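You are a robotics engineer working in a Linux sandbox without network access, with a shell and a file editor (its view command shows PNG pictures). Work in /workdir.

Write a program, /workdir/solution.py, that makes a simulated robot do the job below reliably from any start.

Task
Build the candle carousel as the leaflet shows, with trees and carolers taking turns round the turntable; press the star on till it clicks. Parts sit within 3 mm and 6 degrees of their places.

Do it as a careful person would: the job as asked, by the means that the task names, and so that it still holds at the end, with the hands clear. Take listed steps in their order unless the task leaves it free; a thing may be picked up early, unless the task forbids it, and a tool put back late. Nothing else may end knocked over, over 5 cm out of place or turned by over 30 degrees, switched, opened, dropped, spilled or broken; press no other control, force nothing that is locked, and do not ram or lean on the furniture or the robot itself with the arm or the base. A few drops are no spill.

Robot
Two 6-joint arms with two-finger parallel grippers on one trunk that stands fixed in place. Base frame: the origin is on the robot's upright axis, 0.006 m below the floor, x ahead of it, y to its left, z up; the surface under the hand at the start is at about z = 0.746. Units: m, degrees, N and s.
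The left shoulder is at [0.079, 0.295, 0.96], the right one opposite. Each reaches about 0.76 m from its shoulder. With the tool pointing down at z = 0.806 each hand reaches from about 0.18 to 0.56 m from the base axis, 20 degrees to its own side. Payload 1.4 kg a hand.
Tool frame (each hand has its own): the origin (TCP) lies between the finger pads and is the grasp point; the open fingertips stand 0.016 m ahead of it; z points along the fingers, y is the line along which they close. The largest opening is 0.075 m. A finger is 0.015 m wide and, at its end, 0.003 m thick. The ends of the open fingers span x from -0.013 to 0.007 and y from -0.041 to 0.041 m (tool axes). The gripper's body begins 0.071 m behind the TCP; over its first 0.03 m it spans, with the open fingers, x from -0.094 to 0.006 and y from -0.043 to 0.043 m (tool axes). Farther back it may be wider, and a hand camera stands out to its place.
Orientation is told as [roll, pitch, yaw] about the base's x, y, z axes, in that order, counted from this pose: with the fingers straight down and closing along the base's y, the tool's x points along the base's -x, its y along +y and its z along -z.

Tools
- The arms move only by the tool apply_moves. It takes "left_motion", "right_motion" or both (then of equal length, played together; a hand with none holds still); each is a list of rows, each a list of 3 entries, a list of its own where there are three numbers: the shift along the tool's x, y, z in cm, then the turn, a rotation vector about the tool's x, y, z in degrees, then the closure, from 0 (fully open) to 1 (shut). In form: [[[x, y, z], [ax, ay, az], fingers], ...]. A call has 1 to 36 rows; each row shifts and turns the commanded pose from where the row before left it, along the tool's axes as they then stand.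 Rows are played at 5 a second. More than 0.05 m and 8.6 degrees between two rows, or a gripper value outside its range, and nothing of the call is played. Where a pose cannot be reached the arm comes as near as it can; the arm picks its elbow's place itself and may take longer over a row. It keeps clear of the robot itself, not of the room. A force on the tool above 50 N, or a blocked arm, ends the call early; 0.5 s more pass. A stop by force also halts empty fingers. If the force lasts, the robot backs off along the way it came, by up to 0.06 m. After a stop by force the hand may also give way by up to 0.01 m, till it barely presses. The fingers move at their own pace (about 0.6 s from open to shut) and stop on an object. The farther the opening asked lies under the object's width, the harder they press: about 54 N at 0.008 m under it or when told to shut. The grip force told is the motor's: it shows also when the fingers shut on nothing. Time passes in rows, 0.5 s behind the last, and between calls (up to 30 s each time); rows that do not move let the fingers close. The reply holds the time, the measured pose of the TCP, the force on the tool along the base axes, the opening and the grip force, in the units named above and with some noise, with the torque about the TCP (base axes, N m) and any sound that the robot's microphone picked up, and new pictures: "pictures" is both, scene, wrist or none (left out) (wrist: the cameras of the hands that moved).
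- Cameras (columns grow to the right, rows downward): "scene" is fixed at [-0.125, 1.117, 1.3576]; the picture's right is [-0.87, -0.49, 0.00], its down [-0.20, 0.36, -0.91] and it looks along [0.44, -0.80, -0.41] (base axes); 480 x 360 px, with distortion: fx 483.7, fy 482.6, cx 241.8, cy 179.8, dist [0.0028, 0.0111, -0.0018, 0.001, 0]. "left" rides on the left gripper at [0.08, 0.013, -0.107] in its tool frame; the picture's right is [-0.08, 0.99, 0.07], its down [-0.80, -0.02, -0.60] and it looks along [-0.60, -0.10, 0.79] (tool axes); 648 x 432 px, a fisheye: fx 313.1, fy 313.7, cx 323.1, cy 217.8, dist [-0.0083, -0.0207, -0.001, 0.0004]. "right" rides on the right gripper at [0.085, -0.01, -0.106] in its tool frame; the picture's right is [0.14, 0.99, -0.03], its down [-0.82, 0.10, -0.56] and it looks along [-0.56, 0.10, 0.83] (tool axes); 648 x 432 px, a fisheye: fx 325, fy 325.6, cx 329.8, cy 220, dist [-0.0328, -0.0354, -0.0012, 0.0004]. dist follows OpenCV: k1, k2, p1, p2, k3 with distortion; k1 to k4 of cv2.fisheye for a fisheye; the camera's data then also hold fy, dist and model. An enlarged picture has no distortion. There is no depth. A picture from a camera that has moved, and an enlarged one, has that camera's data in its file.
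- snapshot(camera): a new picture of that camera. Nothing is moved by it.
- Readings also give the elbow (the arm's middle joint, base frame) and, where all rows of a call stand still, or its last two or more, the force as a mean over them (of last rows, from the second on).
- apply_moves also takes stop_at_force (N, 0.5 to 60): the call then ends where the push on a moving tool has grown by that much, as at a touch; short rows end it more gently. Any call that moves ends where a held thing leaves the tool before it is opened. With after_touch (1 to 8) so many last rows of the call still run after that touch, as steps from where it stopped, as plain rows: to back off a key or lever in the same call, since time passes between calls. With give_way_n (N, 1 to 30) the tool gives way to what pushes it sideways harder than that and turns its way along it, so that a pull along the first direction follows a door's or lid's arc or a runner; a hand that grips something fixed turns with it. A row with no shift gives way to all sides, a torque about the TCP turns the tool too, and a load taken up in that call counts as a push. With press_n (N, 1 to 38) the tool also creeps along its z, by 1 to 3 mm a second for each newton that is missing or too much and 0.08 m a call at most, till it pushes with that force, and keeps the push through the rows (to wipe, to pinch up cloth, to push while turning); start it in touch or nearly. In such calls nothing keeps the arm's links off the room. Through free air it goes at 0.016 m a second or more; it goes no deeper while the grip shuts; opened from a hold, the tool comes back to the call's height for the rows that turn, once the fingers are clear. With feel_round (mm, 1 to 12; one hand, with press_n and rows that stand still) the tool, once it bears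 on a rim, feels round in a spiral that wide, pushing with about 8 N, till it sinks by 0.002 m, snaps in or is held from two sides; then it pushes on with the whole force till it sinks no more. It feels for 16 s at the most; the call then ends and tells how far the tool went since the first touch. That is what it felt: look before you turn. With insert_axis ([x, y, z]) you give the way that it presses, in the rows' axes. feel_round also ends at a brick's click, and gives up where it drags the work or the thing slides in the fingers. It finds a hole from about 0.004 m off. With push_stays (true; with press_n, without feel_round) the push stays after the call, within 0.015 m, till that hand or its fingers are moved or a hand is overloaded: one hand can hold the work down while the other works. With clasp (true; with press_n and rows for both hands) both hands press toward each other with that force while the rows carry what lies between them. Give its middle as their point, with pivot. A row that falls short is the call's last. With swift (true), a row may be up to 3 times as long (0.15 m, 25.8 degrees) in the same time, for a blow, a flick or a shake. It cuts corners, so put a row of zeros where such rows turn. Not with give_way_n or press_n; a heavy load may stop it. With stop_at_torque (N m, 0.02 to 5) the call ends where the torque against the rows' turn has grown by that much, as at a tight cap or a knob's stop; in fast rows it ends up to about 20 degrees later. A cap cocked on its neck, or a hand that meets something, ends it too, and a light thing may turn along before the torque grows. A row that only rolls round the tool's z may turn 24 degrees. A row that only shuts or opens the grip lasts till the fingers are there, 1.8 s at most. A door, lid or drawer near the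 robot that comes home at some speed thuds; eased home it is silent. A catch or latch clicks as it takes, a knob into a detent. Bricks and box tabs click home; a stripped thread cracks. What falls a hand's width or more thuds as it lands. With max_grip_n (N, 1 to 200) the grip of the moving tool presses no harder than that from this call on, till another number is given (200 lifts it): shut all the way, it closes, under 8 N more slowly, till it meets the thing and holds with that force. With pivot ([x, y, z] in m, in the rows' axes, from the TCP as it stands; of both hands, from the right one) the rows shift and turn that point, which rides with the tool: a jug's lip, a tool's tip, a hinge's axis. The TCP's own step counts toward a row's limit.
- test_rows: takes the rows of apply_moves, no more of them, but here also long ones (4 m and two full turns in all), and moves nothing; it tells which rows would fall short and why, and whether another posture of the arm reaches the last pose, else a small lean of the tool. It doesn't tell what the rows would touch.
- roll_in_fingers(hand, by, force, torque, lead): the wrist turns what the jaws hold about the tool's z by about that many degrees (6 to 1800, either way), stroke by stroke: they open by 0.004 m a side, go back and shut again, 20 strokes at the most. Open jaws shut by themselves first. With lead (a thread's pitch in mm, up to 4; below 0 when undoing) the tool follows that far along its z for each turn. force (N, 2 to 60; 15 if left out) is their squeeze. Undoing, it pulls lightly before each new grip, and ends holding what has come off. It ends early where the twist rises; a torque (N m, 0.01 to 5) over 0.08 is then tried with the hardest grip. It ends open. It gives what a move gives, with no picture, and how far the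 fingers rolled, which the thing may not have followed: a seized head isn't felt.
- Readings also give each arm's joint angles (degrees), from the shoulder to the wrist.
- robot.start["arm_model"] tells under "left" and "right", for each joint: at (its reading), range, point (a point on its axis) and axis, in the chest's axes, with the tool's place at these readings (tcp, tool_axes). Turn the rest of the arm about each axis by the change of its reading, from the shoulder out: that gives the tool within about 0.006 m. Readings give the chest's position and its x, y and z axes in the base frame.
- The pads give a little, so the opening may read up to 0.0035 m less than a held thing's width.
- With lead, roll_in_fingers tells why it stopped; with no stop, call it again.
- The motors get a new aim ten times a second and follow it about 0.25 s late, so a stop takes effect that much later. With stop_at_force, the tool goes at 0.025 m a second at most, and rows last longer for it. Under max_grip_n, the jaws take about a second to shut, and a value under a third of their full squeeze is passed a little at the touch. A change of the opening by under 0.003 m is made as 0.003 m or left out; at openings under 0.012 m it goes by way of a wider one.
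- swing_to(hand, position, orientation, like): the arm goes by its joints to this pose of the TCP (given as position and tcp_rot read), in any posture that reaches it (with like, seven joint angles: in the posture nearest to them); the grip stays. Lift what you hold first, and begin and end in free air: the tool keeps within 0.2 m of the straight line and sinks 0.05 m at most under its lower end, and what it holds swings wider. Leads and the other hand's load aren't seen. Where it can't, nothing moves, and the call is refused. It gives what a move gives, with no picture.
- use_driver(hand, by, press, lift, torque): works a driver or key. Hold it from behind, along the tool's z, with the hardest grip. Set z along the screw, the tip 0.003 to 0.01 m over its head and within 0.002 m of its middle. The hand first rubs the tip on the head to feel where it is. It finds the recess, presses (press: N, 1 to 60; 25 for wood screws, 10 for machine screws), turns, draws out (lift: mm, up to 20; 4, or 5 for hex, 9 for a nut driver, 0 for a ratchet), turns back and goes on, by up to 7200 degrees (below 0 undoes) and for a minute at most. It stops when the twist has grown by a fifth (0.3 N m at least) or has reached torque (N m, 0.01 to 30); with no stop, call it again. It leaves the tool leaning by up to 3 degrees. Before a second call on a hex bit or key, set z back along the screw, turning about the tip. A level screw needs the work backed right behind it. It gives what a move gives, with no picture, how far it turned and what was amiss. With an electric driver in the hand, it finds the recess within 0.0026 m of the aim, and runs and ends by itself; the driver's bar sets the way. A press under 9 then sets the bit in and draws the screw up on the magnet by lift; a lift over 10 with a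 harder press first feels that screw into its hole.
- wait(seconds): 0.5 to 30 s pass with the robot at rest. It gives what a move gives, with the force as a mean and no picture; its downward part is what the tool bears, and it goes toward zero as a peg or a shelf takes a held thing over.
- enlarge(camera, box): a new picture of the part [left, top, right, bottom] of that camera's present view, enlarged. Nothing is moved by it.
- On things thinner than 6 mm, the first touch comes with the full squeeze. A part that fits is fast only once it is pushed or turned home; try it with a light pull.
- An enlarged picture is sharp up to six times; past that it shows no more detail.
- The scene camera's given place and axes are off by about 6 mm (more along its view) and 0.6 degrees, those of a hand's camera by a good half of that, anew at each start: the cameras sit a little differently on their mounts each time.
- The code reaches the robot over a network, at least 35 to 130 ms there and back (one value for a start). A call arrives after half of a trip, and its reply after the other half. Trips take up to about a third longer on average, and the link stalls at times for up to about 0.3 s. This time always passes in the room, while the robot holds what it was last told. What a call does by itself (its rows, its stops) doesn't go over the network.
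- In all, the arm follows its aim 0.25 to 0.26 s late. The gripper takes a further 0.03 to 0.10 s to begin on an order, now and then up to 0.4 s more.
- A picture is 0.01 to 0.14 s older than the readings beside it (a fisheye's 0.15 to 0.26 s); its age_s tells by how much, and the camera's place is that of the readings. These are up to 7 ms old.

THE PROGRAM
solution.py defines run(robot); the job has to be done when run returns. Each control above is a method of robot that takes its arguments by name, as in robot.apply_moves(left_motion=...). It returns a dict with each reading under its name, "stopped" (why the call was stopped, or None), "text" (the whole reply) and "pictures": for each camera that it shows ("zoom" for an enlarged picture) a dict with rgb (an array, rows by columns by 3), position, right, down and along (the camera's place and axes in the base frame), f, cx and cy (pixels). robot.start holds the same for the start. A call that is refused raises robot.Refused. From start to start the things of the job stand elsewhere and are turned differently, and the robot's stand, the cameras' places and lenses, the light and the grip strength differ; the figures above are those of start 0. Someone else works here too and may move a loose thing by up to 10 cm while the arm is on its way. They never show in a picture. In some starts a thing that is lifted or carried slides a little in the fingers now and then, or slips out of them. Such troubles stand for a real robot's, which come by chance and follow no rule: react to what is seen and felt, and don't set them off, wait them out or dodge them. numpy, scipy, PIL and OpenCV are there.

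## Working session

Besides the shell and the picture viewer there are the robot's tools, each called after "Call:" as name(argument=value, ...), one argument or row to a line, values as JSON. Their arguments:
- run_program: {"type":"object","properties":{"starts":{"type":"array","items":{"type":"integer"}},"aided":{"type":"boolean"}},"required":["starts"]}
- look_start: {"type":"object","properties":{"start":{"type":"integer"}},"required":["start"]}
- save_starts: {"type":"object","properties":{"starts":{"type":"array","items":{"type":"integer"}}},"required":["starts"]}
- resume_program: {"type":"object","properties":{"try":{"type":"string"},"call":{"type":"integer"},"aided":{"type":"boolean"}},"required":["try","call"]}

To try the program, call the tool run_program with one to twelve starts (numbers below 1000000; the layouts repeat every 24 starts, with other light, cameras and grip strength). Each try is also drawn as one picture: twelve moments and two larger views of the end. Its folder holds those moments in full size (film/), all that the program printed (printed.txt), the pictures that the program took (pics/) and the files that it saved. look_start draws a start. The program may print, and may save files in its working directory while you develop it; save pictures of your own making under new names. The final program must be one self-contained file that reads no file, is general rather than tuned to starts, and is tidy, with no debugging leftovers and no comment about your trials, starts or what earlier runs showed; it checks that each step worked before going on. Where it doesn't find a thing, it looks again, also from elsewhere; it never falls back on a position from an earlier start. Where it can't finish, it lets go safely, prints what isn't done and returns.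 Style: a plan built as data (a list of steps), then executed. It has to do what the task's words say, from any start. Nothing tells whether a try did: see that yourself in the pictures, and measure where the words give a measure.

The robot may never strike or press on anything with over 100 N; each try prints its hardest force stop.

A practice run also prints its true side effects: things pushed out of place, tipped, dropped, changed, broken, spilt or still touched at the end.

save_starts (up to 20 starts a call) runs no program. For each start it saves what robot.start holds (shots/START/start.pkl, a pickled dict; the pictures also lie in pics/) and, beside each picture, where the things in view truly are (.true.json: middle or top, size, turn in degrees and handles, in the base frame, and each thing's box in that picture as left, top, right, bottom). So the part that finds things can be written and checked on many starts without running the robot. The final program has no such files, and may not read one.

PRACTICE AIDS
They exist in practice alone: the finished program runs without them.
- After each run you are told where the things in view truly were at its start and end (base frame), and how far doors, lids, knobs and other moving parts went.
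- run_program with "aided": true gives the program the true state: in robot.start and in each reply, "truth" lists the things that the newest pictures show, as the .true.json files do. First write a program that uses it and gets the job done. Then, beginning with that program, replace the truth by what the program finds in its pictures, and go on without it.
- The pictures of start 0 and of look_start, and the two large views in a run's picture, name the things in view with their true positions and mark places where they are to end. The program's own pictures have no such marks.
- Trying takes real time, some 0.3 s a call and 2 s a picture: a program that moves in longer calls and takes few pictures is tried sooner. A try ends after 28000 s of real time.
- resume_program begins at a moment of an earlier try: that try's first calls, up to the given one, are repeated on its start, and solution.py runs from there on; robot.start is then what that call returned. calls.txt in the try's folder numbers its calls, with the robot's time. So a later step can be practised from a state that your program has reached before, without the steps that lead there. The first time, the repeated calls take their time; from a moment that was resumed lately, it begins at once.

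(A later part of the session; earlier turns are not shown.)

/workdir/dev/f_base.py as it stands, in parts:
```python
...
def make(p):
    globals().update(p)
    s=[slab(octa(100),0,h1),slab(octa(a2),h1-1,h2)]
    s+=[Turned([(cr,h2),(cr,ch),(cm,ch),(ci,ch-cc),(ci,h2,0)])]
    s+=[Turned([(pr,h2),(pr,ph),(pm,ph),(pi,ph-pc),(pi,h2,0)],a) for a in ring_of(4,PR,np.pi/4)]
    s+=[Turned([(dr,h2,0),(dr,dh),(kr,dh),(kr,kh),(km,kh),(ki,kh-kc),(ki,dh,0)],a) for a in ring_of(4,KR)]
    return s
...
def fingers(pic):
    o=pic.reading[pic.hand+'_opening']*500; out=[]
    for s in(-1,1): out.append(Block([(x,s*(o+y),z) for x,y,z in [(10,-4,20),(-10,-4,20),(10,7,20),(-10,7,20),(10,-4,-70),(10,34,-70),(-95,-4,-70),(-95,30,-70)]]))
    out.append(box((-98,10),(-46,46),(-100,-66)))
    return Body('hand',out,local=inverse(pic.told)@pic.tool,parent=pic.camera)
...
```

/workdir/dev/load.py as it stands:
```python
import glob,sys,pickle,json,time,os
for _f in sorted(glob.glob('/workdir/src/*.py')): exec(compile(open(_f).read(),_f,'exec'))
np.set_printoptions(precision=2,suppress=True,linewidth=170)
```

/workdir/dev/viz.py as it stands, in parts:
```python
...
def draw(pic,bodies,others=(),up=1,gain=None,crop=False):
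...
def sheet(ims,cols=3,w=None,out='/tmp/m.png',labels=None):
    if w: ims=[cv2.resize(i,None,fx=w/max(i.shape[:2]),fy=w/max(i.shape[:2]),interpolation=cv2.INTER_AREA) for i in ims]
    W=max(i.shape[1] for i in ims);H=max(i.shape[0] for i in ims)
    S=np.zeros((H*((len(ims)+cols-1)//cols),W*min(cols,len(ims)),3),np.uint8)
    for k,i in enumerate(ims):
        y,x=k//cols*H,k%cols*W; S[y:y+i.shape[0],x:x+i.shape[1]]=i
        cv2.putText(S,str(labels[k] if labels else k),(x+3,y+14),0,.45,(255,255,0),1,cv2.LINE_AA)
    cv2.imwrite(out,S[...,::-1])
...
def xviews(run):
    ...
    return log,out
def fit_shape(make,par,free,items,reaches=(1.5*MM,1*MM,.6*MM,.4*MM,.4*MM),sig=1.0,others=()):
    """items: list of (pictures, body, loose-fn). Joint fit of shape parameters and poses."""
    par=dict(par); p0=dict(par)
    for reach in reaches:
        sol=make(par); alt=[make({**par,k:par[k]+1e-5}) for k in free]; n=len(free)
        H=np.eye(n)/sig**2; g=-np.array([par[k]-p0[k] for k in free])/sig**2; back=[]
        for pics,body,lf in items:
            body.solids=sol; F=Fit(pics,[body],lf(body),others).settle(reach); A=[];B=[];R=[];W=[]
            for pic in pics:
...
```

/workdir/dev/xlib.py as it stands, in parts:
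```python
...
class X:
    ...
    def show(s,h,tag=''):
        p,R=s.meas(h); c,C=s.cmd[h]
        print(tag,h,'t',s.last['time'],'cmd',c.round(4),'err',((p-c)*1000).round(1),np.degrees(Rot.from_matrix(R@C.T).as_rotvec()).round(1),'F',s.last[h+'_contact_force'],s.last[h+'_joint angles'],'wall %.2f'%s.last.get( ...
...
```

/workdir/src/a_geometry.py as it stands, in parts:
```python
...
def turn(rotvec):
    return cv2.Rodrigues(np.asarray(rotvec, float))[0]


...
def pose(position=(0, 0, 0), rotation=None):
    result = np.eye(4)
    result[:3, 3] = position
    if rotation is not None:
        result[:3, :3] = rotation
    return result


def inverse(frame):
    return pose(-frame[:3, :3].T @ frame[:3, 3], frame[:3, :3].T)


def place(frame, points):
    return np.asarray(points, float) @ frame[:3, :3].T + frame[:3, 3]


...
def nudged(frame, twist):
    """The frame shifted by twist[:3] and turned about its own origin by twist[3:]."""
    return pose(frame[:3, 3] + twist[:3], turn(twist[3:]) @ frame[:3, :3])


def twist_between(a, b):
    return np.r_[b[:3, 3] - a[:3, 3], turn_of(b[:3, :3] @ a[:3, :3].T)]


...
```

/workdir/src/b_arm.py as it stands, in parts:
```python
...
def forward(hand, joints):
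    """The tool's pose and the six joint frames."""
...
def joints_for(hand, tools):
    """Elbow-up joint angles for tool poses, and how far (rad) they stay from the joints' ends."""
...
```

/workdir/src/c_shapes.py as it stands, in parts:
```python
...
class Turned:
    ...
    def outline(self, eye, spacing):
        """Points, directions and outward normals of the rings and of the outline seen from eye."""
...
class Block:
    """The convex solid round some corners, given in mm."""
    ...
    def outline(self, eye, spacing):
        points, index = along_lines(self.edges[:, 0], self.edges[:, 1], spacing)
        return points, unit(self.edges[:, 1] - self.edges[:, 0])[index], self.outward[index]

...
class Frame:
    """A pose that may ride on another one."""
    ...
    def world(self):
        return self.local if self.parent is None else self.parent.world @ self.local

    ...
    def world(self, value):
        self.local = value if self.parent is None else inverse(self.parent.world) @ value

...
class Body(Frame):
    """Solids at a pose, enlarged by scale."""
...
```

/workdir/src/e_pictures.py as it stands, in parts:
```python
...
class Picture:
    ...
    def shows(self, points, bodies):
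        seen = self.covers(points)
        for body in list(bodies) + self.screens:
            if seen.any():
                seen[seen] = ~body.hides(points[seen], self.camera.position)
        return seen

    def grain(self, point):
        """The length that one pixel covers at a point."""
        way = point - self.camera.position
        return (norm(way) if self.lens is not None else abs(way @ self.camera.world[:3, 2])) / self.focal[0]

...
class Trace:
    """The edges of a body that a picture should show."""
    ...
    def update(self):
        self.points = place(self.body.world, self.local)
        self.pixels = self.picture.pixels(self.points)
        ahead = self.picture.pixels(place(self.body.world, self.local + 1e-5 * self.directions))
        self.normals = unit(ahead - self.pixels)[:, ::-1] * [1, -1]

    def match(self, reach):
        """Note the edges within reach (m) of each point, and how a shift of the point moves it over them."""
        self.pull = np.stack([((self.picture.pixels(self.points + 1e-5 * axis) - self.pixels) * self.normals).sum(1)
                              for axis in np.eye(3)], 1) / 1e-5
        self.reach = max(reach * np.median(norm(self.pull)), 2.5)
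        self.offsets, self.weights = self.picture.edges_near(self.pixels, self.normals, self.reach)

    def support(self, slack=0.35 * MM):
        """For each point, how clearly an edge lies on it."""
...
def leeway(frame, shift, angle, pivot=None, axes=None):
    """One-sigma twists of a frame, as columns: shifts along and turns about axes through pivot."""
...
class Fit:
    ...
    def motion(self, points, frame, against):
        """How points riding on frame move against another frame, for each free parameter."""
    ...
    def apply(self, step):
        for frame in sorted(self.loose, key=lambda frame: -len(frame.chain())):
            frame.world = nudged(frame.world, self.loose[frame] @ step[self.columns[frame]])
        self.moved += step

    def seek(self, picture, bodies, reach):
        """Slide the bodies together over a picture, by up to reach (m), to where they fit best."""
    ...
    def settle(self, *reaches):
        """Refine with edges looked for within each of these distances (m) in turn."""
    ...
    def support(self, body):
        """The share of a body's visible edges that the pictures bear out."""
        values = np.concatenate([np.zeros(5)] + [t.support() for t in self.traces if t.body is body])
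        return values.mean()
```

View /tmp/m.png

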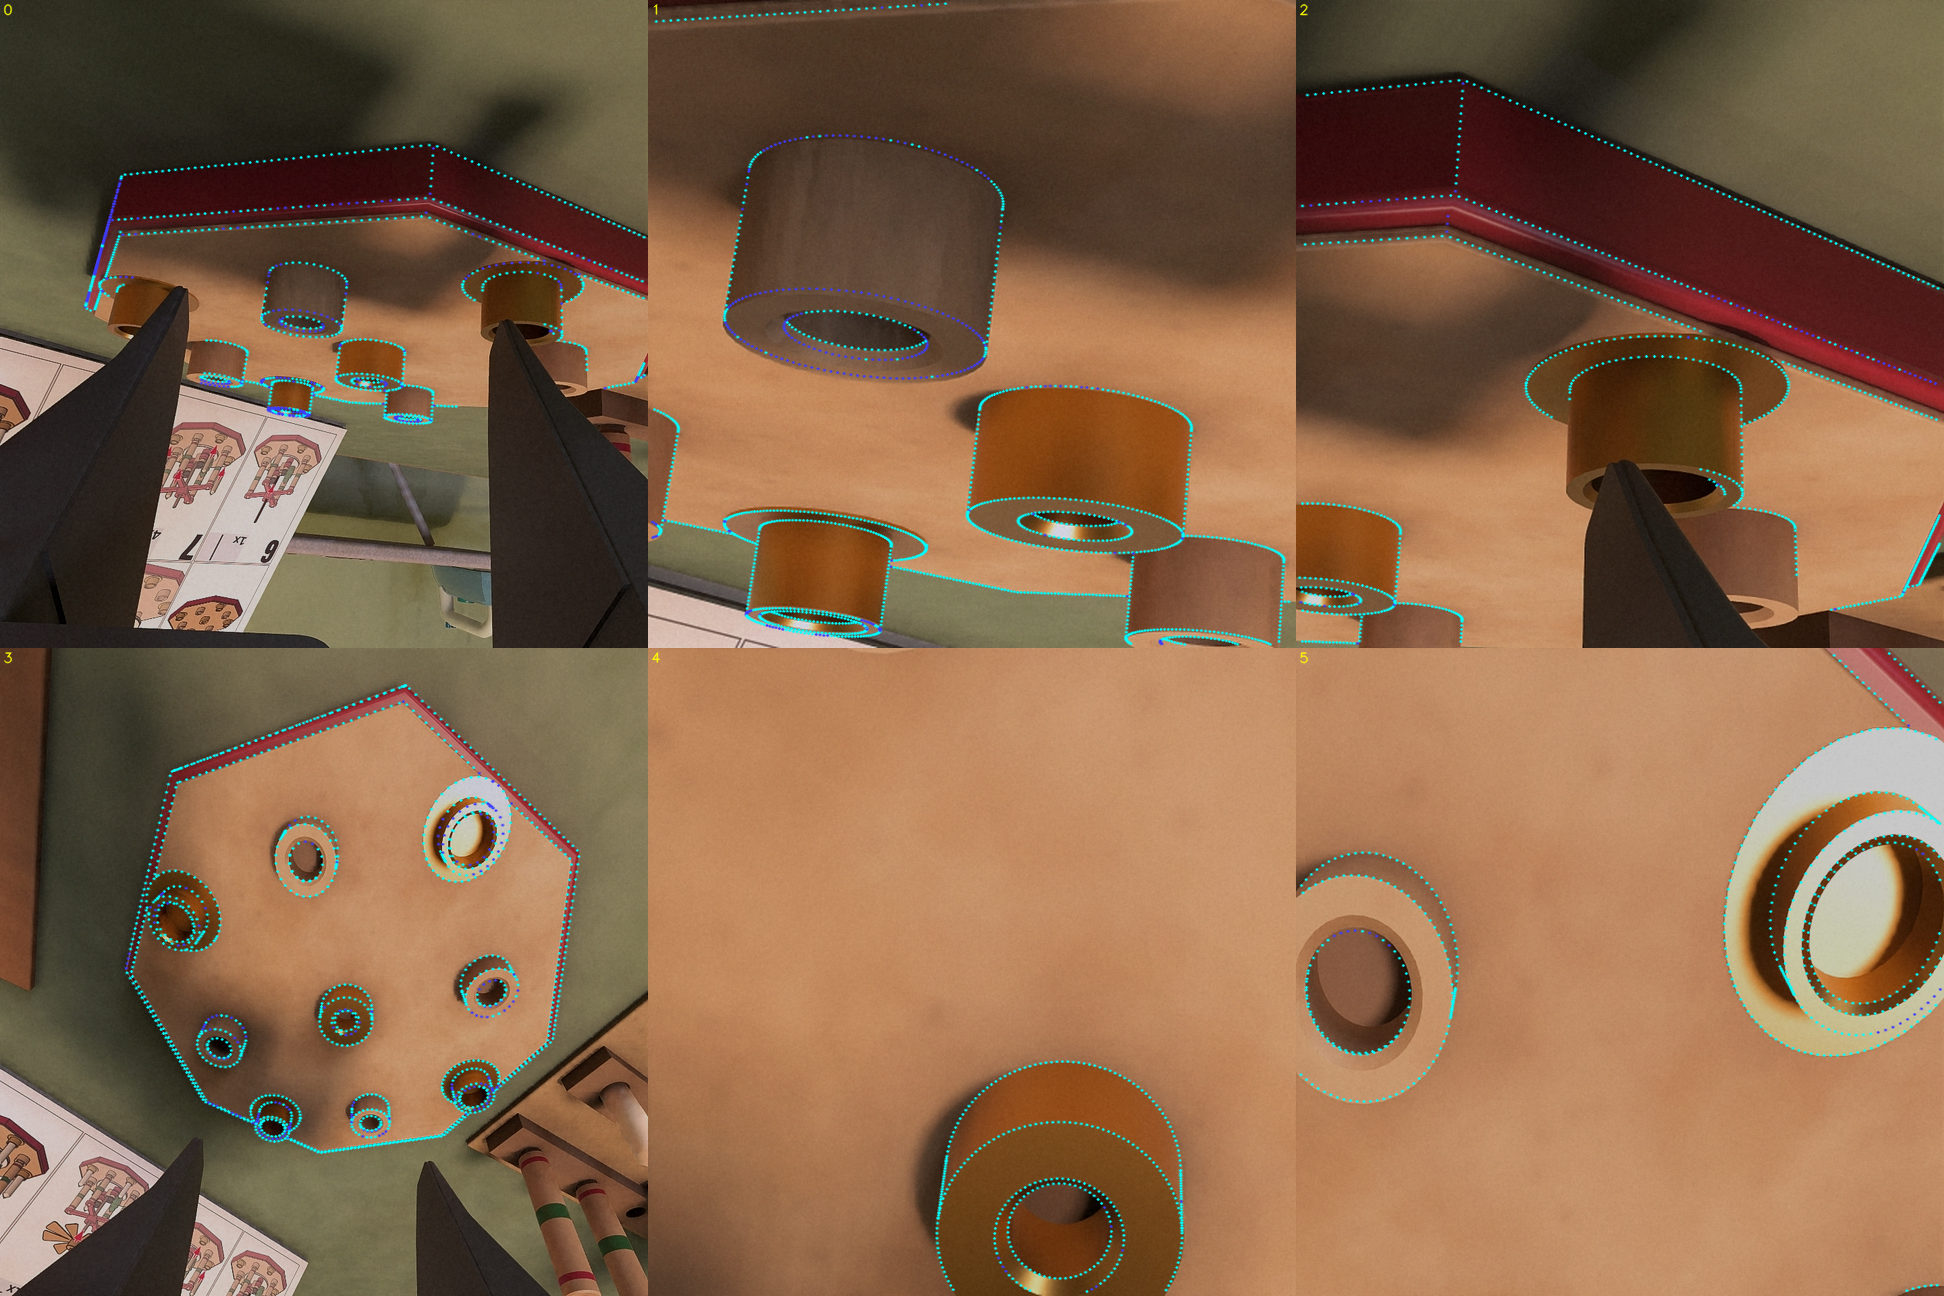

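```bash
cd /workdir/dev; sed -i 's/slab(octa(100),0,h1)/slab(octa(a1),h0,h1)/' f_base.py; cat > f_base3.py <<'E'
from f_base import *
par=dict(a1=103,h0=0.3,h1=14.5,h2=17,a2=100,cr=12.85,ch=30.4,cm=6.8,ci=5.45,cc=1.5,pr=11.4,ph=31,pm=7.8,pi=6.35,pc=1.5,PR=68,dr=16,dh=18,kr=10.4,kh=31.6,km=8.4,ki=7.5,kc=1.5,KR=85)
items=[];data={}
for run in ('007_start0','007_start1','007_start5'):
    log,V=xviews(run); T=log[0][2]['truth'][0]
    base=Body('base',make(par),T['size'][0]/.206,pose(T['centre'][:2]+T['foot_top_z'][:1],turn(UP*T['yaw']*DEG)))
    V=[p for p in V if p.call<141 and p.reading[p.hand+'_opening']>0.07 and 'snapshot' in (log[p.call-1][0],log[p.call][0])]
    if run=='007_start0': V+=[p for p in xviews('006_start0')[1] if p.call in (36,37,38,42,43,44)]
    groups={}; off={h:np.zeros(6) for h in HANDS}; data[run]=dict(base=base,ps=[])
    for p in V: groups.setdefault(p.camera,[]).append(p); p.screens=[fingers(p)]
    for c,ps in groups.items():
        p=ps[0]; c.world=nudged(c.world,off[p.hand])
        F=Fit(ps,[base],{c:leeway(c,10*MM,3*DEG)}).seek(p,[base],40*MM).settle(6*MM,4*MM,3*MM,2*MM,1*MM)
        if F.support(base)>.6:
            off[p.hand]=twist_between(p.told,c.world); data[run]['ps'].append(ps)
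            if ps[-1].zoom: items.append((ps,base,lambda b,c=c:{c:leeway(c,10*MM,3*DEG)}))
        else: print('low',run,p.call,F.support(base))
par=fit_shape(make,par,[k for k in par if k not in('PR','h2')],items[::2]+items[33:34],reaches=[.6*MM,.4*MM,.4*MM],sig=2)
out={}
for run,d in data.items():
    base=d['base']; base.solids=make(par)
    for ps in d['ps']:
        p=ps[0];c=p.camera; F=Fit(ps[-1:],[base],{c:leeway(c,10*MM,3*DEG)}).settle(1*MM,.5*MM,.5*MM); w=c.world.copy()
        if len(ps)==2 and p.call%9==0:
            F2=Fit(ps[:1],[base],{c:leeway(c,10*MM,3*DEG)}).settle(1*MM,.5*MM,.5*MM); print('fish vs zoom',twist_between(inverse(w)@base.world,inverse(c.world)@base.world)/([MM]*3+[DEG]*3))
        out.setdefault((run,p.hand),[]).append(dict(cam=w,told=p.told,tool=p.tool,base=base.world,zoom=ps[-1].zoom,cmd=pose(*p.cmd[p.hand]),q=p.reading[p.hand+'_joint angles']))
        for q in ps: q.cache={}
pickle.dump(out,open('calib.pkl','wb'))
E
sed -i 's/else: print(.low.,run,p.call,F.support(base))/&\n        for q in ps: q.cache={}/' f_base3.py; time python3 f_base3.py
cat > f_kin.py <<'E'
from viz import *
D=pickle.load(open('calib.pkl','rb'))
def torques(h,q):
    tool,fr=forward(h,q); pts=np.array([(fr[1,:3,3]+fr[2,:3,3])/2,(fr[2,:3,3]+fr[3,:3,3])/2,fr[4,:3,3],place(tool,[-.044,0,-.09])]); m=np.array([1.2,.9,.8,.6]); first=[1,2,3,5]
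    t=np.zeros(6)
    for j in range(6):
        a=fr[j,:3,:3]@JOINT_AXES[j]
        for p,mm,f in zip(pts,m,first):
            if f>=j: t[j]+=a@np.cross(p-fr[j,:3,3],[0,0,-9.8*mm])
    return t
for (run,h),L in D.items():
    L=[l for l in L if l['zoom']]
    for l in L: l['j']=joints_for(h,l['tool'])[0]; l['tau']=torques(h,l['j']); l['e']=joints_for(h,l['cmd'])[0]-l['j']
    M=inverse(L[0]['tool'])@L[0]['told']
    def res(x,use):
        r=[]
        for l in L:
            q=l['j']+x[:6]*2*DEG+x[6:12]*l['tau']*np.array([0,.2,.2,1,1,1])*DEG*use[0]+x[12:18]*np.tanh(l['tau']/.1)*.3*DEG*use[1]+x[31:37]*np.tanh(l['e']/.002)*.3*DEG*use[2]+x[37:43]*.02*l['j']*use[3]+use[4]*DEG*(x[43:49]*np.sin(l['j'])+x[49:55]*np.cos(l['j']))
            cam=forward(h,q)[0]@nudged(inverse(l['tool'])@l['told'],x[18:24]*([4*MM]*3+[.5*DEG]*3))
            B=nudged(l['base'],x[24:30]*([3*MM]*3+[.1*DEG,.1*DEG,1*DEG]))
            a=inverse(cam)@B; b=inverse(l['cam'])@l['base']; b[:3,3]*=1+x[30]*.004
            r.append(twist_between(a,b)/([MM]*3+[.2*DEG]*3))
        return np.r_[np.ravel(r),x*.5]
    for use in ([0,0,0,0,0],[1,0,0,0,0],[1,1,0,0,0],[1,0,1,0,0],[1,0,0,1,0],[1,1,1,0,0],[1,1,1,1,1]):
        s=least_squares(res,np.zeros(55),args=(use,),max_nfev=4); r=s.fun[:-55].reshape(-1,6); x=s.x
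        print(run,h,use,np.sqrt((r**2).mean(0))*[1,1,1,.2,.2,.2])
        if use==[1,1,1,0,0]: print('   off',x[:6]*2,'flex',x[6:12]*[0,.2,.2,1,1,1],'play',x[12:18]*.3,'lag',x[31:37]*.3,'\n   mount',x[18:24]*[4,4,4,.5,.5,.5],'base',x[24:27]*3,x[30]*.4)
E
time python3 f_kin.py
```

```text
low 007_start0 62 0.5971194974648653
low 007_start0 66 0.5998477502023061
low 007_start0 68 0.5589781040375218
low 007_start1 60 0.5873044145668461
low 007_start1 62 0.5737232670936018
low 007_start1 64 0.5571047210023461
low 007_start1 66 0.5885002273231118
low 007_start1 68 0.4824914950497533
low 007_start1 70 0.5144505117932542
low 007_start1 129 0.5603153816060634
low 007_start1 133 0.5795495985876592
low 007_start1 137 0.5874907092148723
low 007_start1 139 0.5962381910034082
low 007_start5 62 0.5885218896283412
low 007_start5 64 0.5275897433191942
low 007_start5 66 0.5061749698580285
low 007_start5 68 0.527799175055432
low 007_start5 70 0.5430942127747838
low 007_start5 79 0.5843838726344699
low 007_start5 120 0.5999058857497175
low 007_start5 129 0.506383574190664
low 007_start5 131 0.497299606520444
low 007_start5 133 0.5241770264251149
low 007_start5 135 0.5339975926822148
low 007_start5 137 0.5259096945558842
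low 007_start5 139 0.5625140512179306
a1=103.25(0.01) h0=0.42(0.03) h1=14.27(0.02) a2=100.00(0.01) cr=12.83(0.01) ch=30.32(0.02) cm=6.77(0.02) ci=5.44(0.02) cc=1.54(0.04) pr=11.47(0.01) ph=31.39(0.02) pm=7.64(0.01) pi=6.29(0.01) pc=1.51(0.02) dr=15.90(0.01) dh=17.79(0.02) kr=10.39(0.01) kh=31.48(0.02) km=8.36(0.01) ki=7.48(0.01) kc=1.54(0.03) KR=85.04(0.01)
fish vs zoom [-0.74 -0.19  0.29 -0.17 -0.16 -0.24]
fish vs zoom [ 0.02  0.23  0.16 -0.24  0.3   0.16]
fish vs zoom [-0.35  0.3  -0.32 -0.09  0.19  0.17]
fish vs zoom [ 0.11  0.19  0.37 -0.43  0.17  0.15]
fish vs zoom [-0.61 -0.07 -0.06 -0.22  0.   -0.12]
fish vs zoom [-1.72 -2.34  0.11  0.3   0.18  0.2 ]
fish vs zoom [-0.62 -0.19 -0.12 -0.12 -0.14  0.01]
fish vs zoom [-0.78 -1.41 -1.04  0.17 -0.29 -0.16]
fish vs zoom [ 0.36  0.16 -0.66  0.    0.16  0.17]
fish vs zoom [-1.65  1.26 -1.16 -0.46 -0.18  0.39]
fish vs zoom [ 0.11  0.42  0.28 -0.48 -1.01  0.32]
fish vs zoom [-1.11  0.11  0.16 -0.31 -0.16 -0.28]
fish vs zoom [-1.52 -0.9   0.83  0.14  0.11 -0.02]
fish vs zoom [-1.02  0.48 -0.52 -0.01 -0.06 -0.13]
fish vs zoom [-1.19 -0.26 -0.71 -0.14 -0.48 -0.22]
fish vs zoom [-0.45  0.09 -0.88 -0.14  0.37  0.28]
fish vs zoom [-1.07 -3.13 -2.56  0.42 -0.26 -0.4 ]
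fish vs zoom [-0.49 -0.72  0.44  0.08 -0.26  0.25]
fish vs zoom [-0.22 -0.06 -1.6  -0.07  0.22  0.03]
fish vs zoom [-0.93 -1.74  1.51  0.13 -0.19  0.18]
fish vs zoom [-1.72 -1.22  1.55 -0.14  0.17  0.02]
fish vs zoom [ 0.84  1.15 -0.88 -0.45  0.39  0.18]
fish vs zoom [-0.56 -0.22 -2.04  0.21  0.38  0.32]
fish vs zoom [ 0.24 -1.43 -1.55  0.01  0.15 -0.38]
fish vs zoom [ 1.15  0.83 -1.56 -0.64  0.06 -0.7 ]
fish vs zoom [-0.96  0.58  1.67 -0.38  0.3  -0.36]
fish vs zoom [-0.52  1.39 -0.73 -0.4   0.16 -0.1 ]
007_start0 left [0, 0, 0, 0, 0] [0.96 0.48 0.6  0.1  0.11 0.08]
007_start0 left [1, 0, 0, 0, 0] [0.95 0.49 0.53 0.1  0.11 0.08]
007_start0 left [1, 1, 0, 0, 0] [0.9  0.5  0.48 0.07 0.1  0.09]
007_start0 left [1, 0, 1, 0, 0] [0.72 0.49 0.47 0.09 0.08 0.09]
007_start0 left [1, 0, 0, 1, 0] [0.91 0.5  0.55 0.1  0.09 0.07]
007_start0 left [1, 1, 1, 0, 0] [0.71 0.51 0.45 0.08 0.07 0.09]
   off [-0.05 -0.52  0.18 -1.53 -0.94 -1.6 ] flex [-0.    0.05  0.04  0.31 -0.34  0.  ] play [ 0.   -0.01  0.    0.11  0.23  0.  ] lag [-0.09 -0.01 -0.04 -0.   -0.09  0.02] 
   mount [-1.38 -0.88 -0.3   0.02  0.51  0.11] base [ 2.31 -1.83 -1.73] -0.3880894485215852
007_start0 left [1, 1, 1, 1, 1] [0.7  0.46 0.45 0.07 0.06 0.08]
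007_start0 right [0, 0, 0, 0, 0] [1.33 1.33 1.11 0.15 0.17 0.09]
007_start0 right [1, 0, 0, 0, 0] [1.29 1.18 1.04 0.15 0.16 0.1 ]
007_start0 right [1, 1, 0, 0, 0] [1.28 1.18 1.02 0.16 0.15 0.1 ]
007_start0 right [1, 0, 1, 0, 0] [0.55 1.1  0.94 0.17 0.09 0.09]
007_start0 right [1, 0, 0, 1, 0] [1.19 0.83 1.02 0.13 0.13 0.09]
007_start0 right [1, 1, 1, 0, 0] [0.56 1.09 0.94 0.17 0.09 0.09]
   off [ 0.21  1.83 -1.89  3.63 -2.75 -0.63] flex [-0.    0.01 -0.08  0.52  0.14 -0.  ] play [-0.    0.04 -0.04 -0.1   0.    0.  ] lag [-0.22 -0.04 -0.04 -0.02 -0.03 -0.02] 
   mount [-1.19 -0.79  1.09  0.06  0.47 -0.02] base [-2.36 -1.15 -3.38] 0.6660498968802385
007_start0 right [1, 1, 1, 1, 1] [0.53 0.51 0.56 0.08 0.08 0.09]
007_start1 left [0, 0, 0, 0, 0] [1.1  0.66 0.67 0.17 0.25 0.2 ]
007_start1 left [1, 0, 0, 0, 0] [1.08 0.59 0.6  0.12 0.23 0.21]
007_start1 left [1, 1, 0, 0, 0] [1.08 0.58 0.59 0.11 0.22 0.21]
007_start1 left [1, 0, 1, 0, 0] [1.02 0.52 0.62 0.13 0.14 0.19]
007_start1 left [1, 0, 0, 1, 0] [1.02 0.55 0.58 0.12 0.13 0.17]
007_start1 left [1, 1, 1, 0, 0] [1.02 0.52 0.63 0.13 0.14 0.18]
   off [ 0.25 -0.12 -0.23  2.31 -0.02 -1.32] flex [-0.    0.08 -0.03  1.11  0.73  0.  ] play [ 0.   -0.   -0.01 -0.05  0.16 -0.  ] lag [-0.12 -0.1  -0.03  0.03 -0.07 -0.25] 
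   mount [-3.31  4.3   2.5  -0.41  0.45 -0.08] base [-6.71  2.87 -3.31] 0.04543402957089707
007_start1 left [1, 1, 1, 1, 1] [0.89 0.43 0.57 0.12 0.11 0.14]
007_start1 right [0, 0, 0, 0, 0] [0.67 0.49 0.51 0.13 0.12 0.14]
007_start1 right [1, 0, 0, 0, 0] [0.66 0.4  0.49 0.09 0.12 0.14]
007_start1 right [1, 1, 0, 0, 0] [0.66 0.43 0.47 0.09 0.11 0.14]
007_start1 right [1, 0, 1, 0, 0] [0.52 0.28 0.45 0.09 0.08 0.1 ]
007_start1 right [1, 0, 0, 1, 0] [0.62 0.32 0.48 0.08 0.11 0.13]
007_start1 right [1, 1, 1, 0, 0] [0.54 0.3  0.41 0.09 0.07 0.09]
   off [-0.68 -0.44 -0.14  1.25  0.1   0.42] flex [0.   0.04 0.13 0.37 0.1  0.  ] play [ 0.   -0.01 -0.    0.02  0.17  0.  ] lag [-0.1  -0.02  0.01 -0.   -0.03 -0.12] 
   mount [-1.    0.47  1.33 -0.04  0.2  -0.05] base [-4.39 -2.98 -2.42] 0.33993380528575884
007_start1 right [1, 1, 1, 1, 1] [0.47 0.23 0.38 0.08 0.07 0.09]
007_start5 left [0, 0, 0, 0, 0] [0.97 0.76 0.57 0.22 0.2  0.15]
007_start5 left [1, 0, 0, 0, 0] [0.95 0.74 0.61 0.19 0.17 0.15]
007_start5 left [1, 1, 0, 0, 0] [0.88 0.67 0.56 0.16 0.16 0.15]
007_start5 left [1, 0, 1, 0, 0] [0.56 0.58 0.41 0.16 0.15 0.14]
007_start5 left [1, 0, 0, 1, 0] [0.93 0.74 0.59 0.19 0.12 0.15]
007_start5 left [1, 1, 1, 0, 0] [0.5  0.6  0.45 0.15 0.14 0.14]
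   off [-0.19 -0.18  1.08 -0.64  0.63 -0.12] flex [-0.    0.04 -0.22  0.96  0.44 -0.  ] play [ 0.   -0.    0.02 -0.04  0.33 -0.  ] lag [-0.13 -0.05  0.06 -0.15 -0.12 -0.15] 
   mount [ 2.27 -2.65 -0.62  0.01 -0.34  0.1 ] base [ 2.9  -1.22 -2.72] 0.015732650531408054
007_start5 left [1, 1, 1, 1, 1] [0.51 0.52 0.47 0.15 0.09 0.14]
007_start5 right [0, 0, 0, 0, 0] [1.19 0.87 0.61 0.24 0.31 0.26]
007_start5 right [1, 0, 0, 0, 0] [1.13 0.9  0.64 0.1  0.27 0.28]
007_start5 right [1, 1, 0, 0, 0] [1.12 0.88 0.65 0.09 0.27 0.28]
007_start5 right [1, 0, 1, 0, 0] [1.05 0.79 0.57 0.11 0.18 0.19]
007_start5 right [1, 0, 0, 1, 0] [1.11 0.62 0.59 0.1  0.19 0.18]
007_start5 right [1, 1, 1, 0, 0] [1.04 0.78 0.59 0.1  0.18 0.19]
   off [-0.17  0.9  -1.52  1.97 -1.67 -0.58] flex [-0.   -0.01  0.27  0.72  0.52  0.  ] play [ 0.    0.02 -0.03 -0.08  0.23 -0.  ] lag [-0.21 -0.04 -0.02 -0.04 -0.08 -0.12] 
   mount [-3.96  0.58  4.67  0.28  0.17  0.04] base [-3.3  -1.72 -3.  ] 0.22042531525286782
007_start5 right [1, 1, 1, 1, 1] [0.97 0.59 0.42 0.09 0.13 0.11]
real	0m50.289s
user	1m3.246s
sys	0m2.726s

real	0m23.857s
user	0m36.835s
sys	0m0.032s
```

```bash
cd /workdir/dev; cat > f_fing0.py <<'E'
from viz import *
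ims=[]
for run,h in (('007_start0','right'),('007_start5','left')):
    log,V=xviews(run)
    P=[p for p in V if p.zoom and p.hand==h and log[p.call][1]['box']==[200,130,450,380]]
    for p in (P[3],P[0],P[2]):
        ims.append((255*(p.rgb/255)**.5).astype(np.uint8)); print(p.reading[h+'_opening'],end=' ')
sheet(ims)
E
python3 f_fing0.py
```

```text
0.075 0.038 0.0 0.075 0.0381 0.0 
```

View /tmp/m.png

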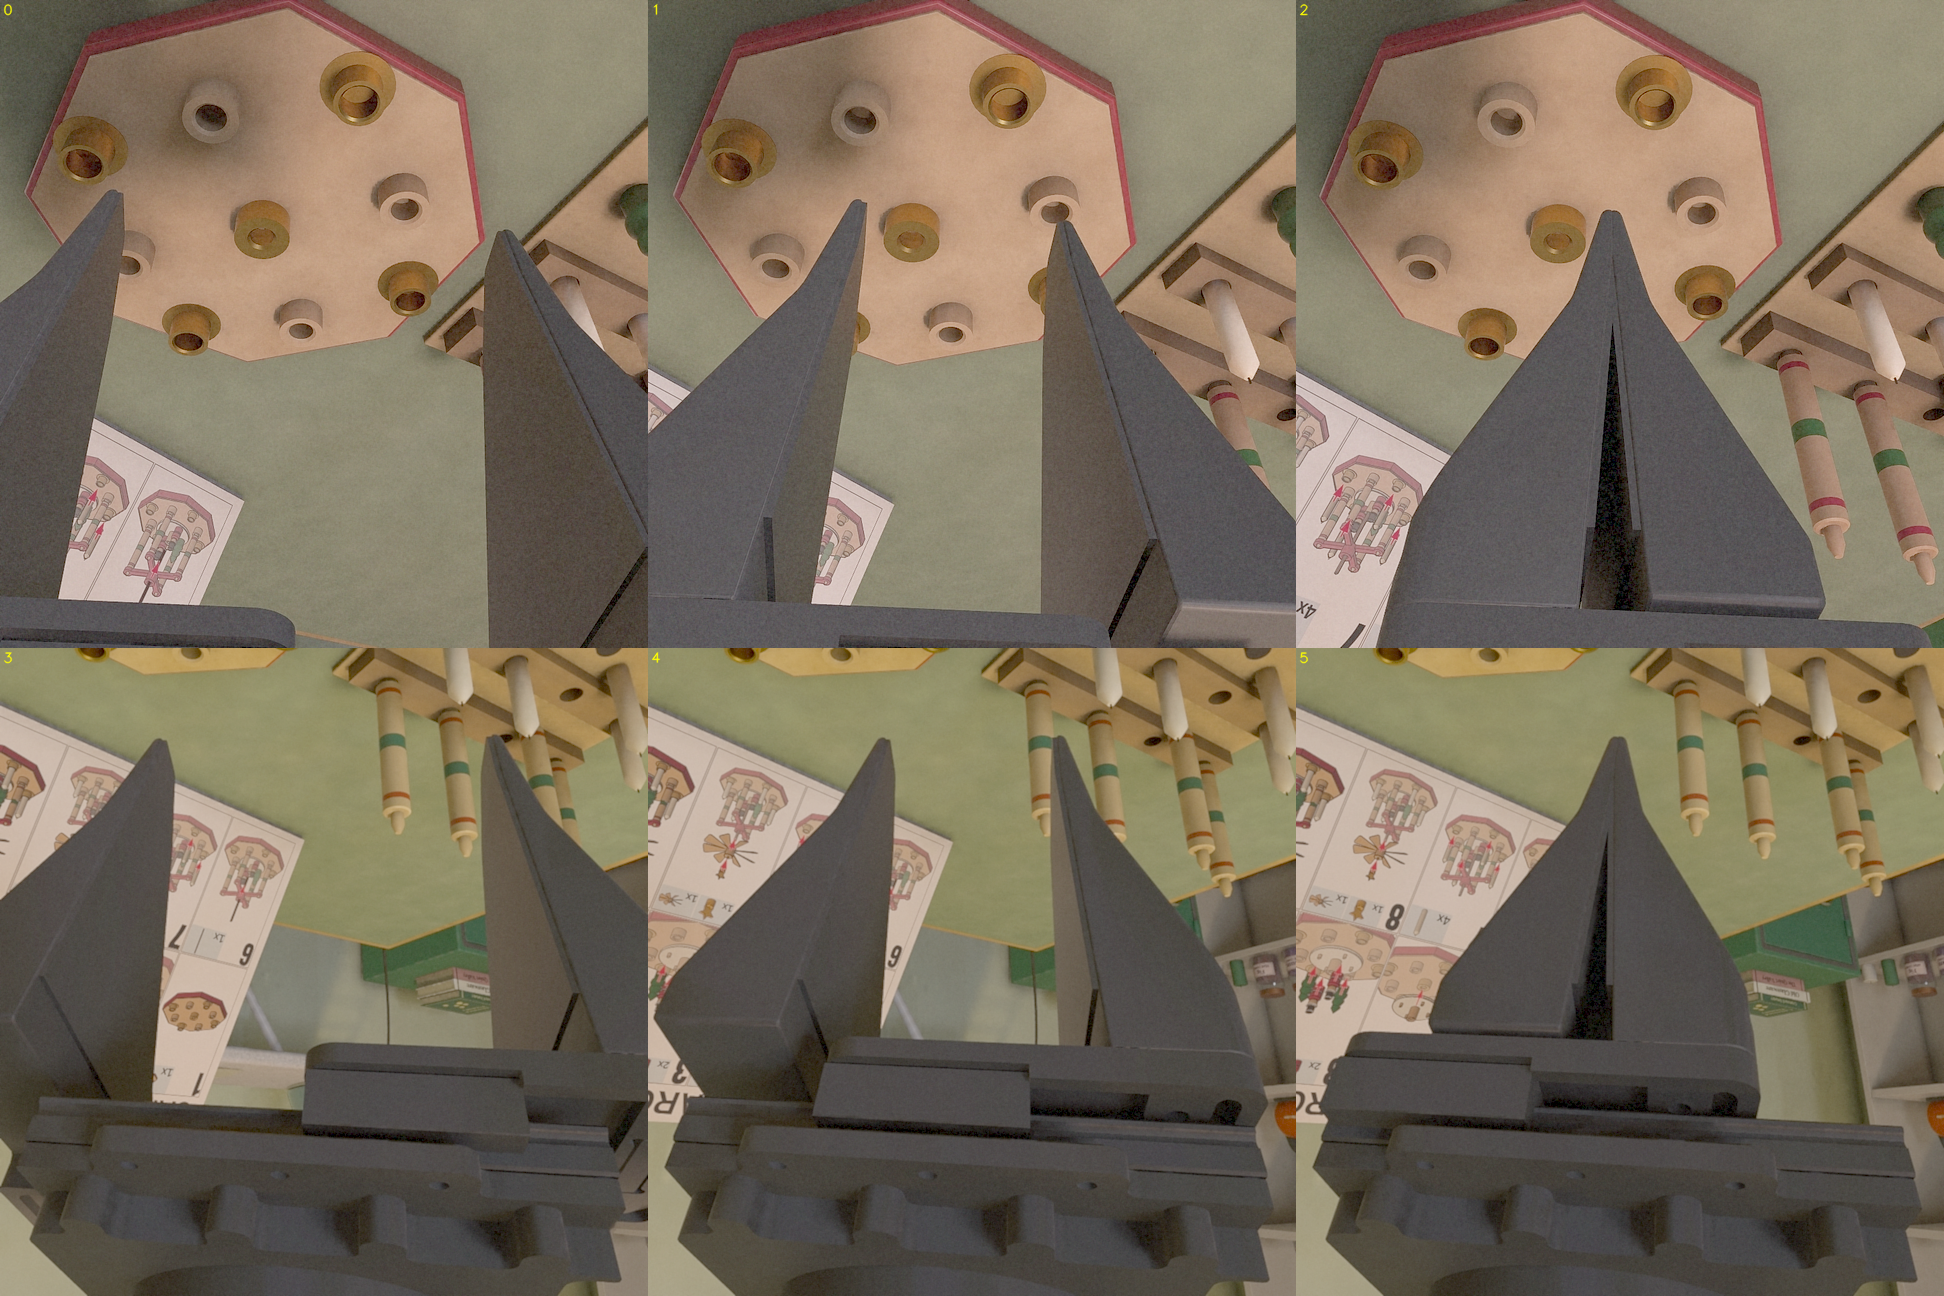

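```bash
cd /workdir/dev; python3 - <<'E'
import re
s=open('viz.py').read()
i=s.index('def fit_shape')
s=s[:i]+'''class PairFit(Fit):
    def __init__(s,pairs,loose,others=()):
        super().__init__([],[],loose,others); s.pairs=pairs
    def trace(s,reach):
        s.traces=[t for t in (Trace(p,b,s.others) for p,b in s.pairs) if len(t.points)>3]
        for t in s.traces: t.match(reach)
        return bool(s.traces)
def fit_shape(make,par,free,items,reaches=(1.5*MM,1*MM,.6*MM,.4*MM,.4*MM),sig=1.0,others=()):
    """items: list of (pairs of picture and body, loose dict). make(par, body)."""
    par=dict(par); p0=dict(par)
    for reach in reaches:
        n=len(free); H=np.eye(n)/sig**2; g=-np.array([par[k]-p0[k] for k in free])/sig**2; back=[]
        for pairs,loose in items:
            for pic,body in pairs: body.solids=make(par,body)
            F=PairFit(pairs,loose,others).settle(reach); A=[];B=[];R=[];W=[]
            for pic,body in pairs:
                step=max(4*pic.grain(body.position),.3*MM); eye=pic.camera.position; sol=body.solids
                P,D,O=body.outline(eye,step); seen=pic.shows(P+SKIN*O,[body]+list(others))
                if seen.sum()<5: continue
                t=Trace(pic,body); t.local=place(inverse(body.world),P[seen]); t.directions=D[seen]@body.world[:3,:3]; t.update(); t.match(reach)
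                J=[]
                for k in free:
                    body.solids=make({**par,k:par[k]+1e-5},body); Q=body.outline(eye,step)[0]
                    J.append(((Q-P)[seen]*t.pull).sum(1)/1e-5 if len(Q)==len(P) and np.abs(Q-P).max()<1e-5 else np.zeros(seen.sum()))
                body.solids=sol; wd=max(t.reach*.35,.7)
                b=t.weights*np.exp(-.5*(t.offsets/wd)**2); tot=b.sum(1)+1e-9
                A.append(np.array(J).T); B.append(np.einsum('ni,nik->nk',t.pull,F.motion(t.points,body,pic.camera))); R.append(t.offsets[np.arange(len(b)),b.argmax(1)]); W.append(tot/(tot+.15)/(2*wd)**2)
            if not A: continue
            A,B,R,W=map(np.concatenate,(A,B,R,W)); BB=np.linalg.inv((B.T*W)@B+np.eye(B.shape[1])); AB=(A.T*W)@B
            H+=(A.T*W)@A-AB@BB@AB.T; g+=(A.T*W)@R-AB@BB@((B.T*W)@R); back.append((F,BB,AB,(B.T*W)@R))
        d=np.linalg.solve(H,g)
        for k,v in zip(free,d): par[k]+=v
        for F,BB,AB,b in back: F.apply(BB@(b-AB.T@d))
    sd=np.sqrt(np.diag(np.linalg.inv(H)))
    for pairs,_ in items:
        for pic,body in pairs: body.solids=make(par,body)
    print(','.join(f'{k}={par[k]:.2f}'+('?' if s>.15 else '') for k,s in zip(free,sd)))
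    return par
U=np.array([MM]*3+[DEG]*3)
'''
open('viz.py','w').write(s)
E
cat > f_fing.py <<'E'
from viz import *
def make(p,body):
    globals().update(p); out=[]; o=body.opening*500
    xb=lambda z:xb0+(z-16)*sl/50
    for s in(-1,1):
        cut=lambda z,a,b,xf=6.5:[(x,s*(o+y),z) for x in (xb(z),xf) for y in (a,b)]
        out+=[Block(cut(16,g0,t0,xt)+cut(zk,g0,t1)),Block(cut(zk,g0,t1)+cut(zr,g2,t2,xr))]
    return out
par=dict(xb0=-7,sl=50,g0=0,t0=2.5,zk=-10,t1=7,zr=-55,g2=2,t2=24,xt=6.5,xr=6.5)
items=[];show=[]
for run in ('007_start0','007_start1','007_start5'):
  log,V=xviews(run)
  for h in HANDS:
    P=[p for p in V if p.zoom and p.hand==h and log[p.call][1]['box']==[200,130,450,380]]
    tool=Frame(P[0].tool); pairs=[]
    for p in P:
        p.camera.world=P[0].tool@inverse(p.tool)@p.told if p is P[0] else P[0].camera.world
        b=Body('f',[],parent=tool); b.opening=p.reading[h+'_opening']; b.solids=make(par,b); p.screens=[Body('x',[box((-98,10),(-90,90),(-100,-54))],parent=tool)]; pairs.append((p,b))
    p,b=pairs[0]; lo={tool:leeway(tool,3.5*MM,.2*DEG,p.camera.position)}
    Fit([p],[b],lo).seek(p,[b],8*MM).settle(4*MM,3*MM,2*MM); PairFit(pairs,lo).settle(2*MM,1*MM)
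    items.append((pairs,lo)); show.append(pairs[len(show)%4]); 
par=fit_shape(make,par,[k for k in par if k!='zr'],items,reaches=[2*MM,1.5*MM,1*MM,1*MM,.6*MM,.6*MM,.4*MM],sig=3)
for pairs,lo in items:
    p,b=pairs[0]; print(twist_between(inverse(p.tool)@p.told,inverse(b.parent.world)@p.told)/U, inverse(p.tool)[:3]@p.told[:,3]*1000)
sheet([draw(p,[b],gain=2) for p,b in show],w=500)
E
python3 f_fing.py
```

```text
xb0=-6.94,sl=36.67?,g0=0.28,t0=3.15,zk=-10.91,t1=6.60,g2=2.41,t2=23.10,xt=5.12,xr=7.90
[-1.8  -2.28 -1.18 -0.45  0.67 -0.26] [  80.87   13.1  -107.43]
[-3.48 -1.7   1.27 -0.05  0.98 -0.36] [  84.34   -8.9  -106.11]
[-4.46  2.58 -1.02 -0.72  0.59 -0.55] [  89.1     8.21 -110.02]
[-2.24 -1.35 -0.28 -0.3   0.39 -0.75] [  83.14   -6.15 -109.89]
[ 2.08 -5.2  -2.18 -0.52  0.08 -0.78] [  85.93   14.17 -110.8 ]
[-4.16 -1.16  5.26  0.07  0.49 -0.65] [  83.15   -5.6  -108.04]
```

View /tmp/m.png

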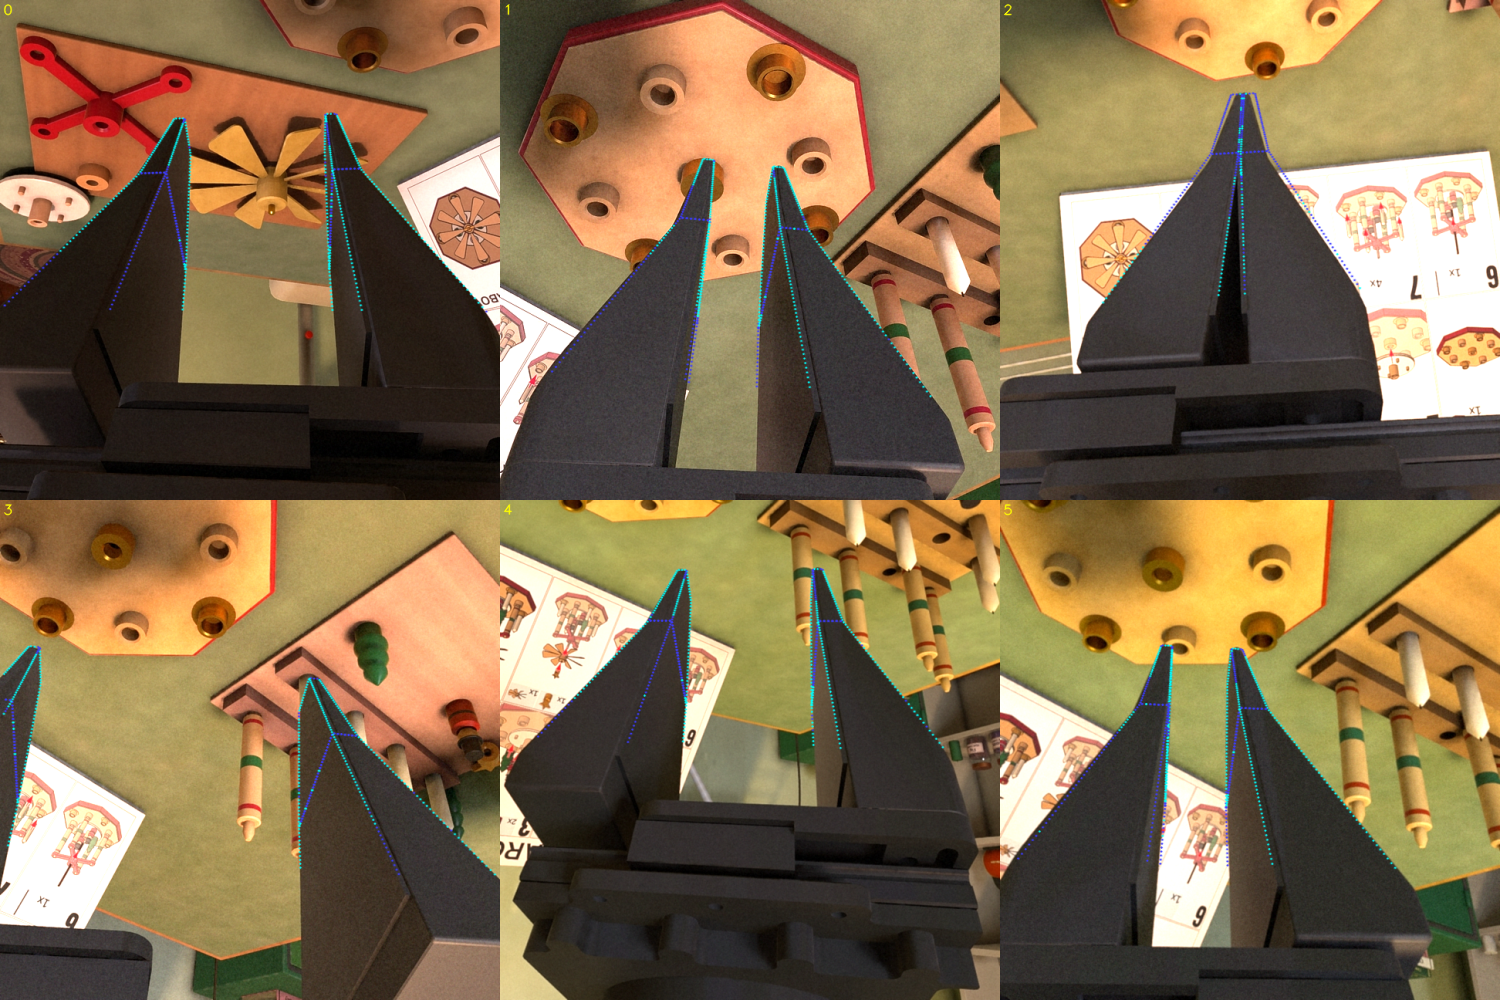

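```bash
cd /workdir/dev; python3 - <<'E'
s=open('f_fing.py').read()
s=s.replace("==[200,130,450,380]]","==[200,130,450,380] and p.reading[h+'_opening']>.005]")
a=s.index("    xb=lambda");b=s.index("items=[]")
s=s[:a]+'''    for s in(-1,1):
        cut=lambda z,a,b,xf,xb:[(x+s*dx,s*(o+y),z) for x in (xb,xf) for y in (a,b)]
        out+=[Block(cut(16,g0,t0,xt,xb0)+cut(zk,g1,t1,6.5,xb1)),Block(cut(zk,g1,t1,6.5,xb1)+cut(zr,g2,t2+s*dt,xr,xb2))]
    return out
par=dict(xb0=-7,xb1=-28,xb2=-64,g0=0,g1=.3,t0=3,zk=-11,t1=6.6,zr=-55,g2=2.4,t2=23,xt=5.5,xr=6.5,dx=0,dt=0,ko=0)
'''+s[b:]
s=s.replace("o=body.opening*500","o=body.opening*500*(1+ko/100)").replace("if k!='zr'","if k not in('zr','xr','ko')")
s=s.replace("print(twist_between","print(round(PairFit(pairs,lo).settle(.5*MM).support(b),2),twist_between").replace(", inverse(p.tool)[:3]@p.told[:,3]*1000","").replace('%4','%3')
open('f_fing.py','w').write(s)
E
python3 f_fing.py;  sed "s/,'ko')/)/" f_fing.py > /tmp/ff.py; PYTHONPATH=. python3 /tmp/ff.py
```

```text
xb0=-5.31?,xb1=-26.79,xb2=-66.06?,g0=-0.05,g1=0.62,t0=3.04,zk=-8.22,t1=6.71,g2=3.61,t2=25.71,xt=6.36,dx=-0.01,dt=0.02
0.71 [-1.3  -0.47  0.32  0.13  0.67  0.16]
0.74 [-1.83 -0.84  3.06 -0.    0.5   0.13]
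0.72 [-3.72  4.46  0.83 -0.19  0.45 -0.06]
0.71 [-1.37 -0.05  1.12 -0.13  0.29 -0.18]
0.66 [ 2.95 -3.28 -0.26 -0.03 -0.13 -0.28]
0.72 [-3.    0.01  7.01  0.17  0.2  -0.07]Traceback (most recent call last):
  File "/tmp/ff.py", line 1, in <module>
    from viz import *
  File "/workdir/dev/viz.py", line 1, in <module>
    from load import *
  File "/workdir/dev/load.py", line 2, in <module>
    for _f in sorted(glob.glob('/workdir/src/*.py')): exec(compile(open(_f).read(),_f,'exec'))
                                                      ~~~~^^^^^^^^^^^^^^^^^^^^^^^^^^^^^^^^^^^^
  File "/workdir/src/a_geometry.py", line 4, in <module>
    import cv2
ModuleNotFoundError: No module named 'cv2'
```

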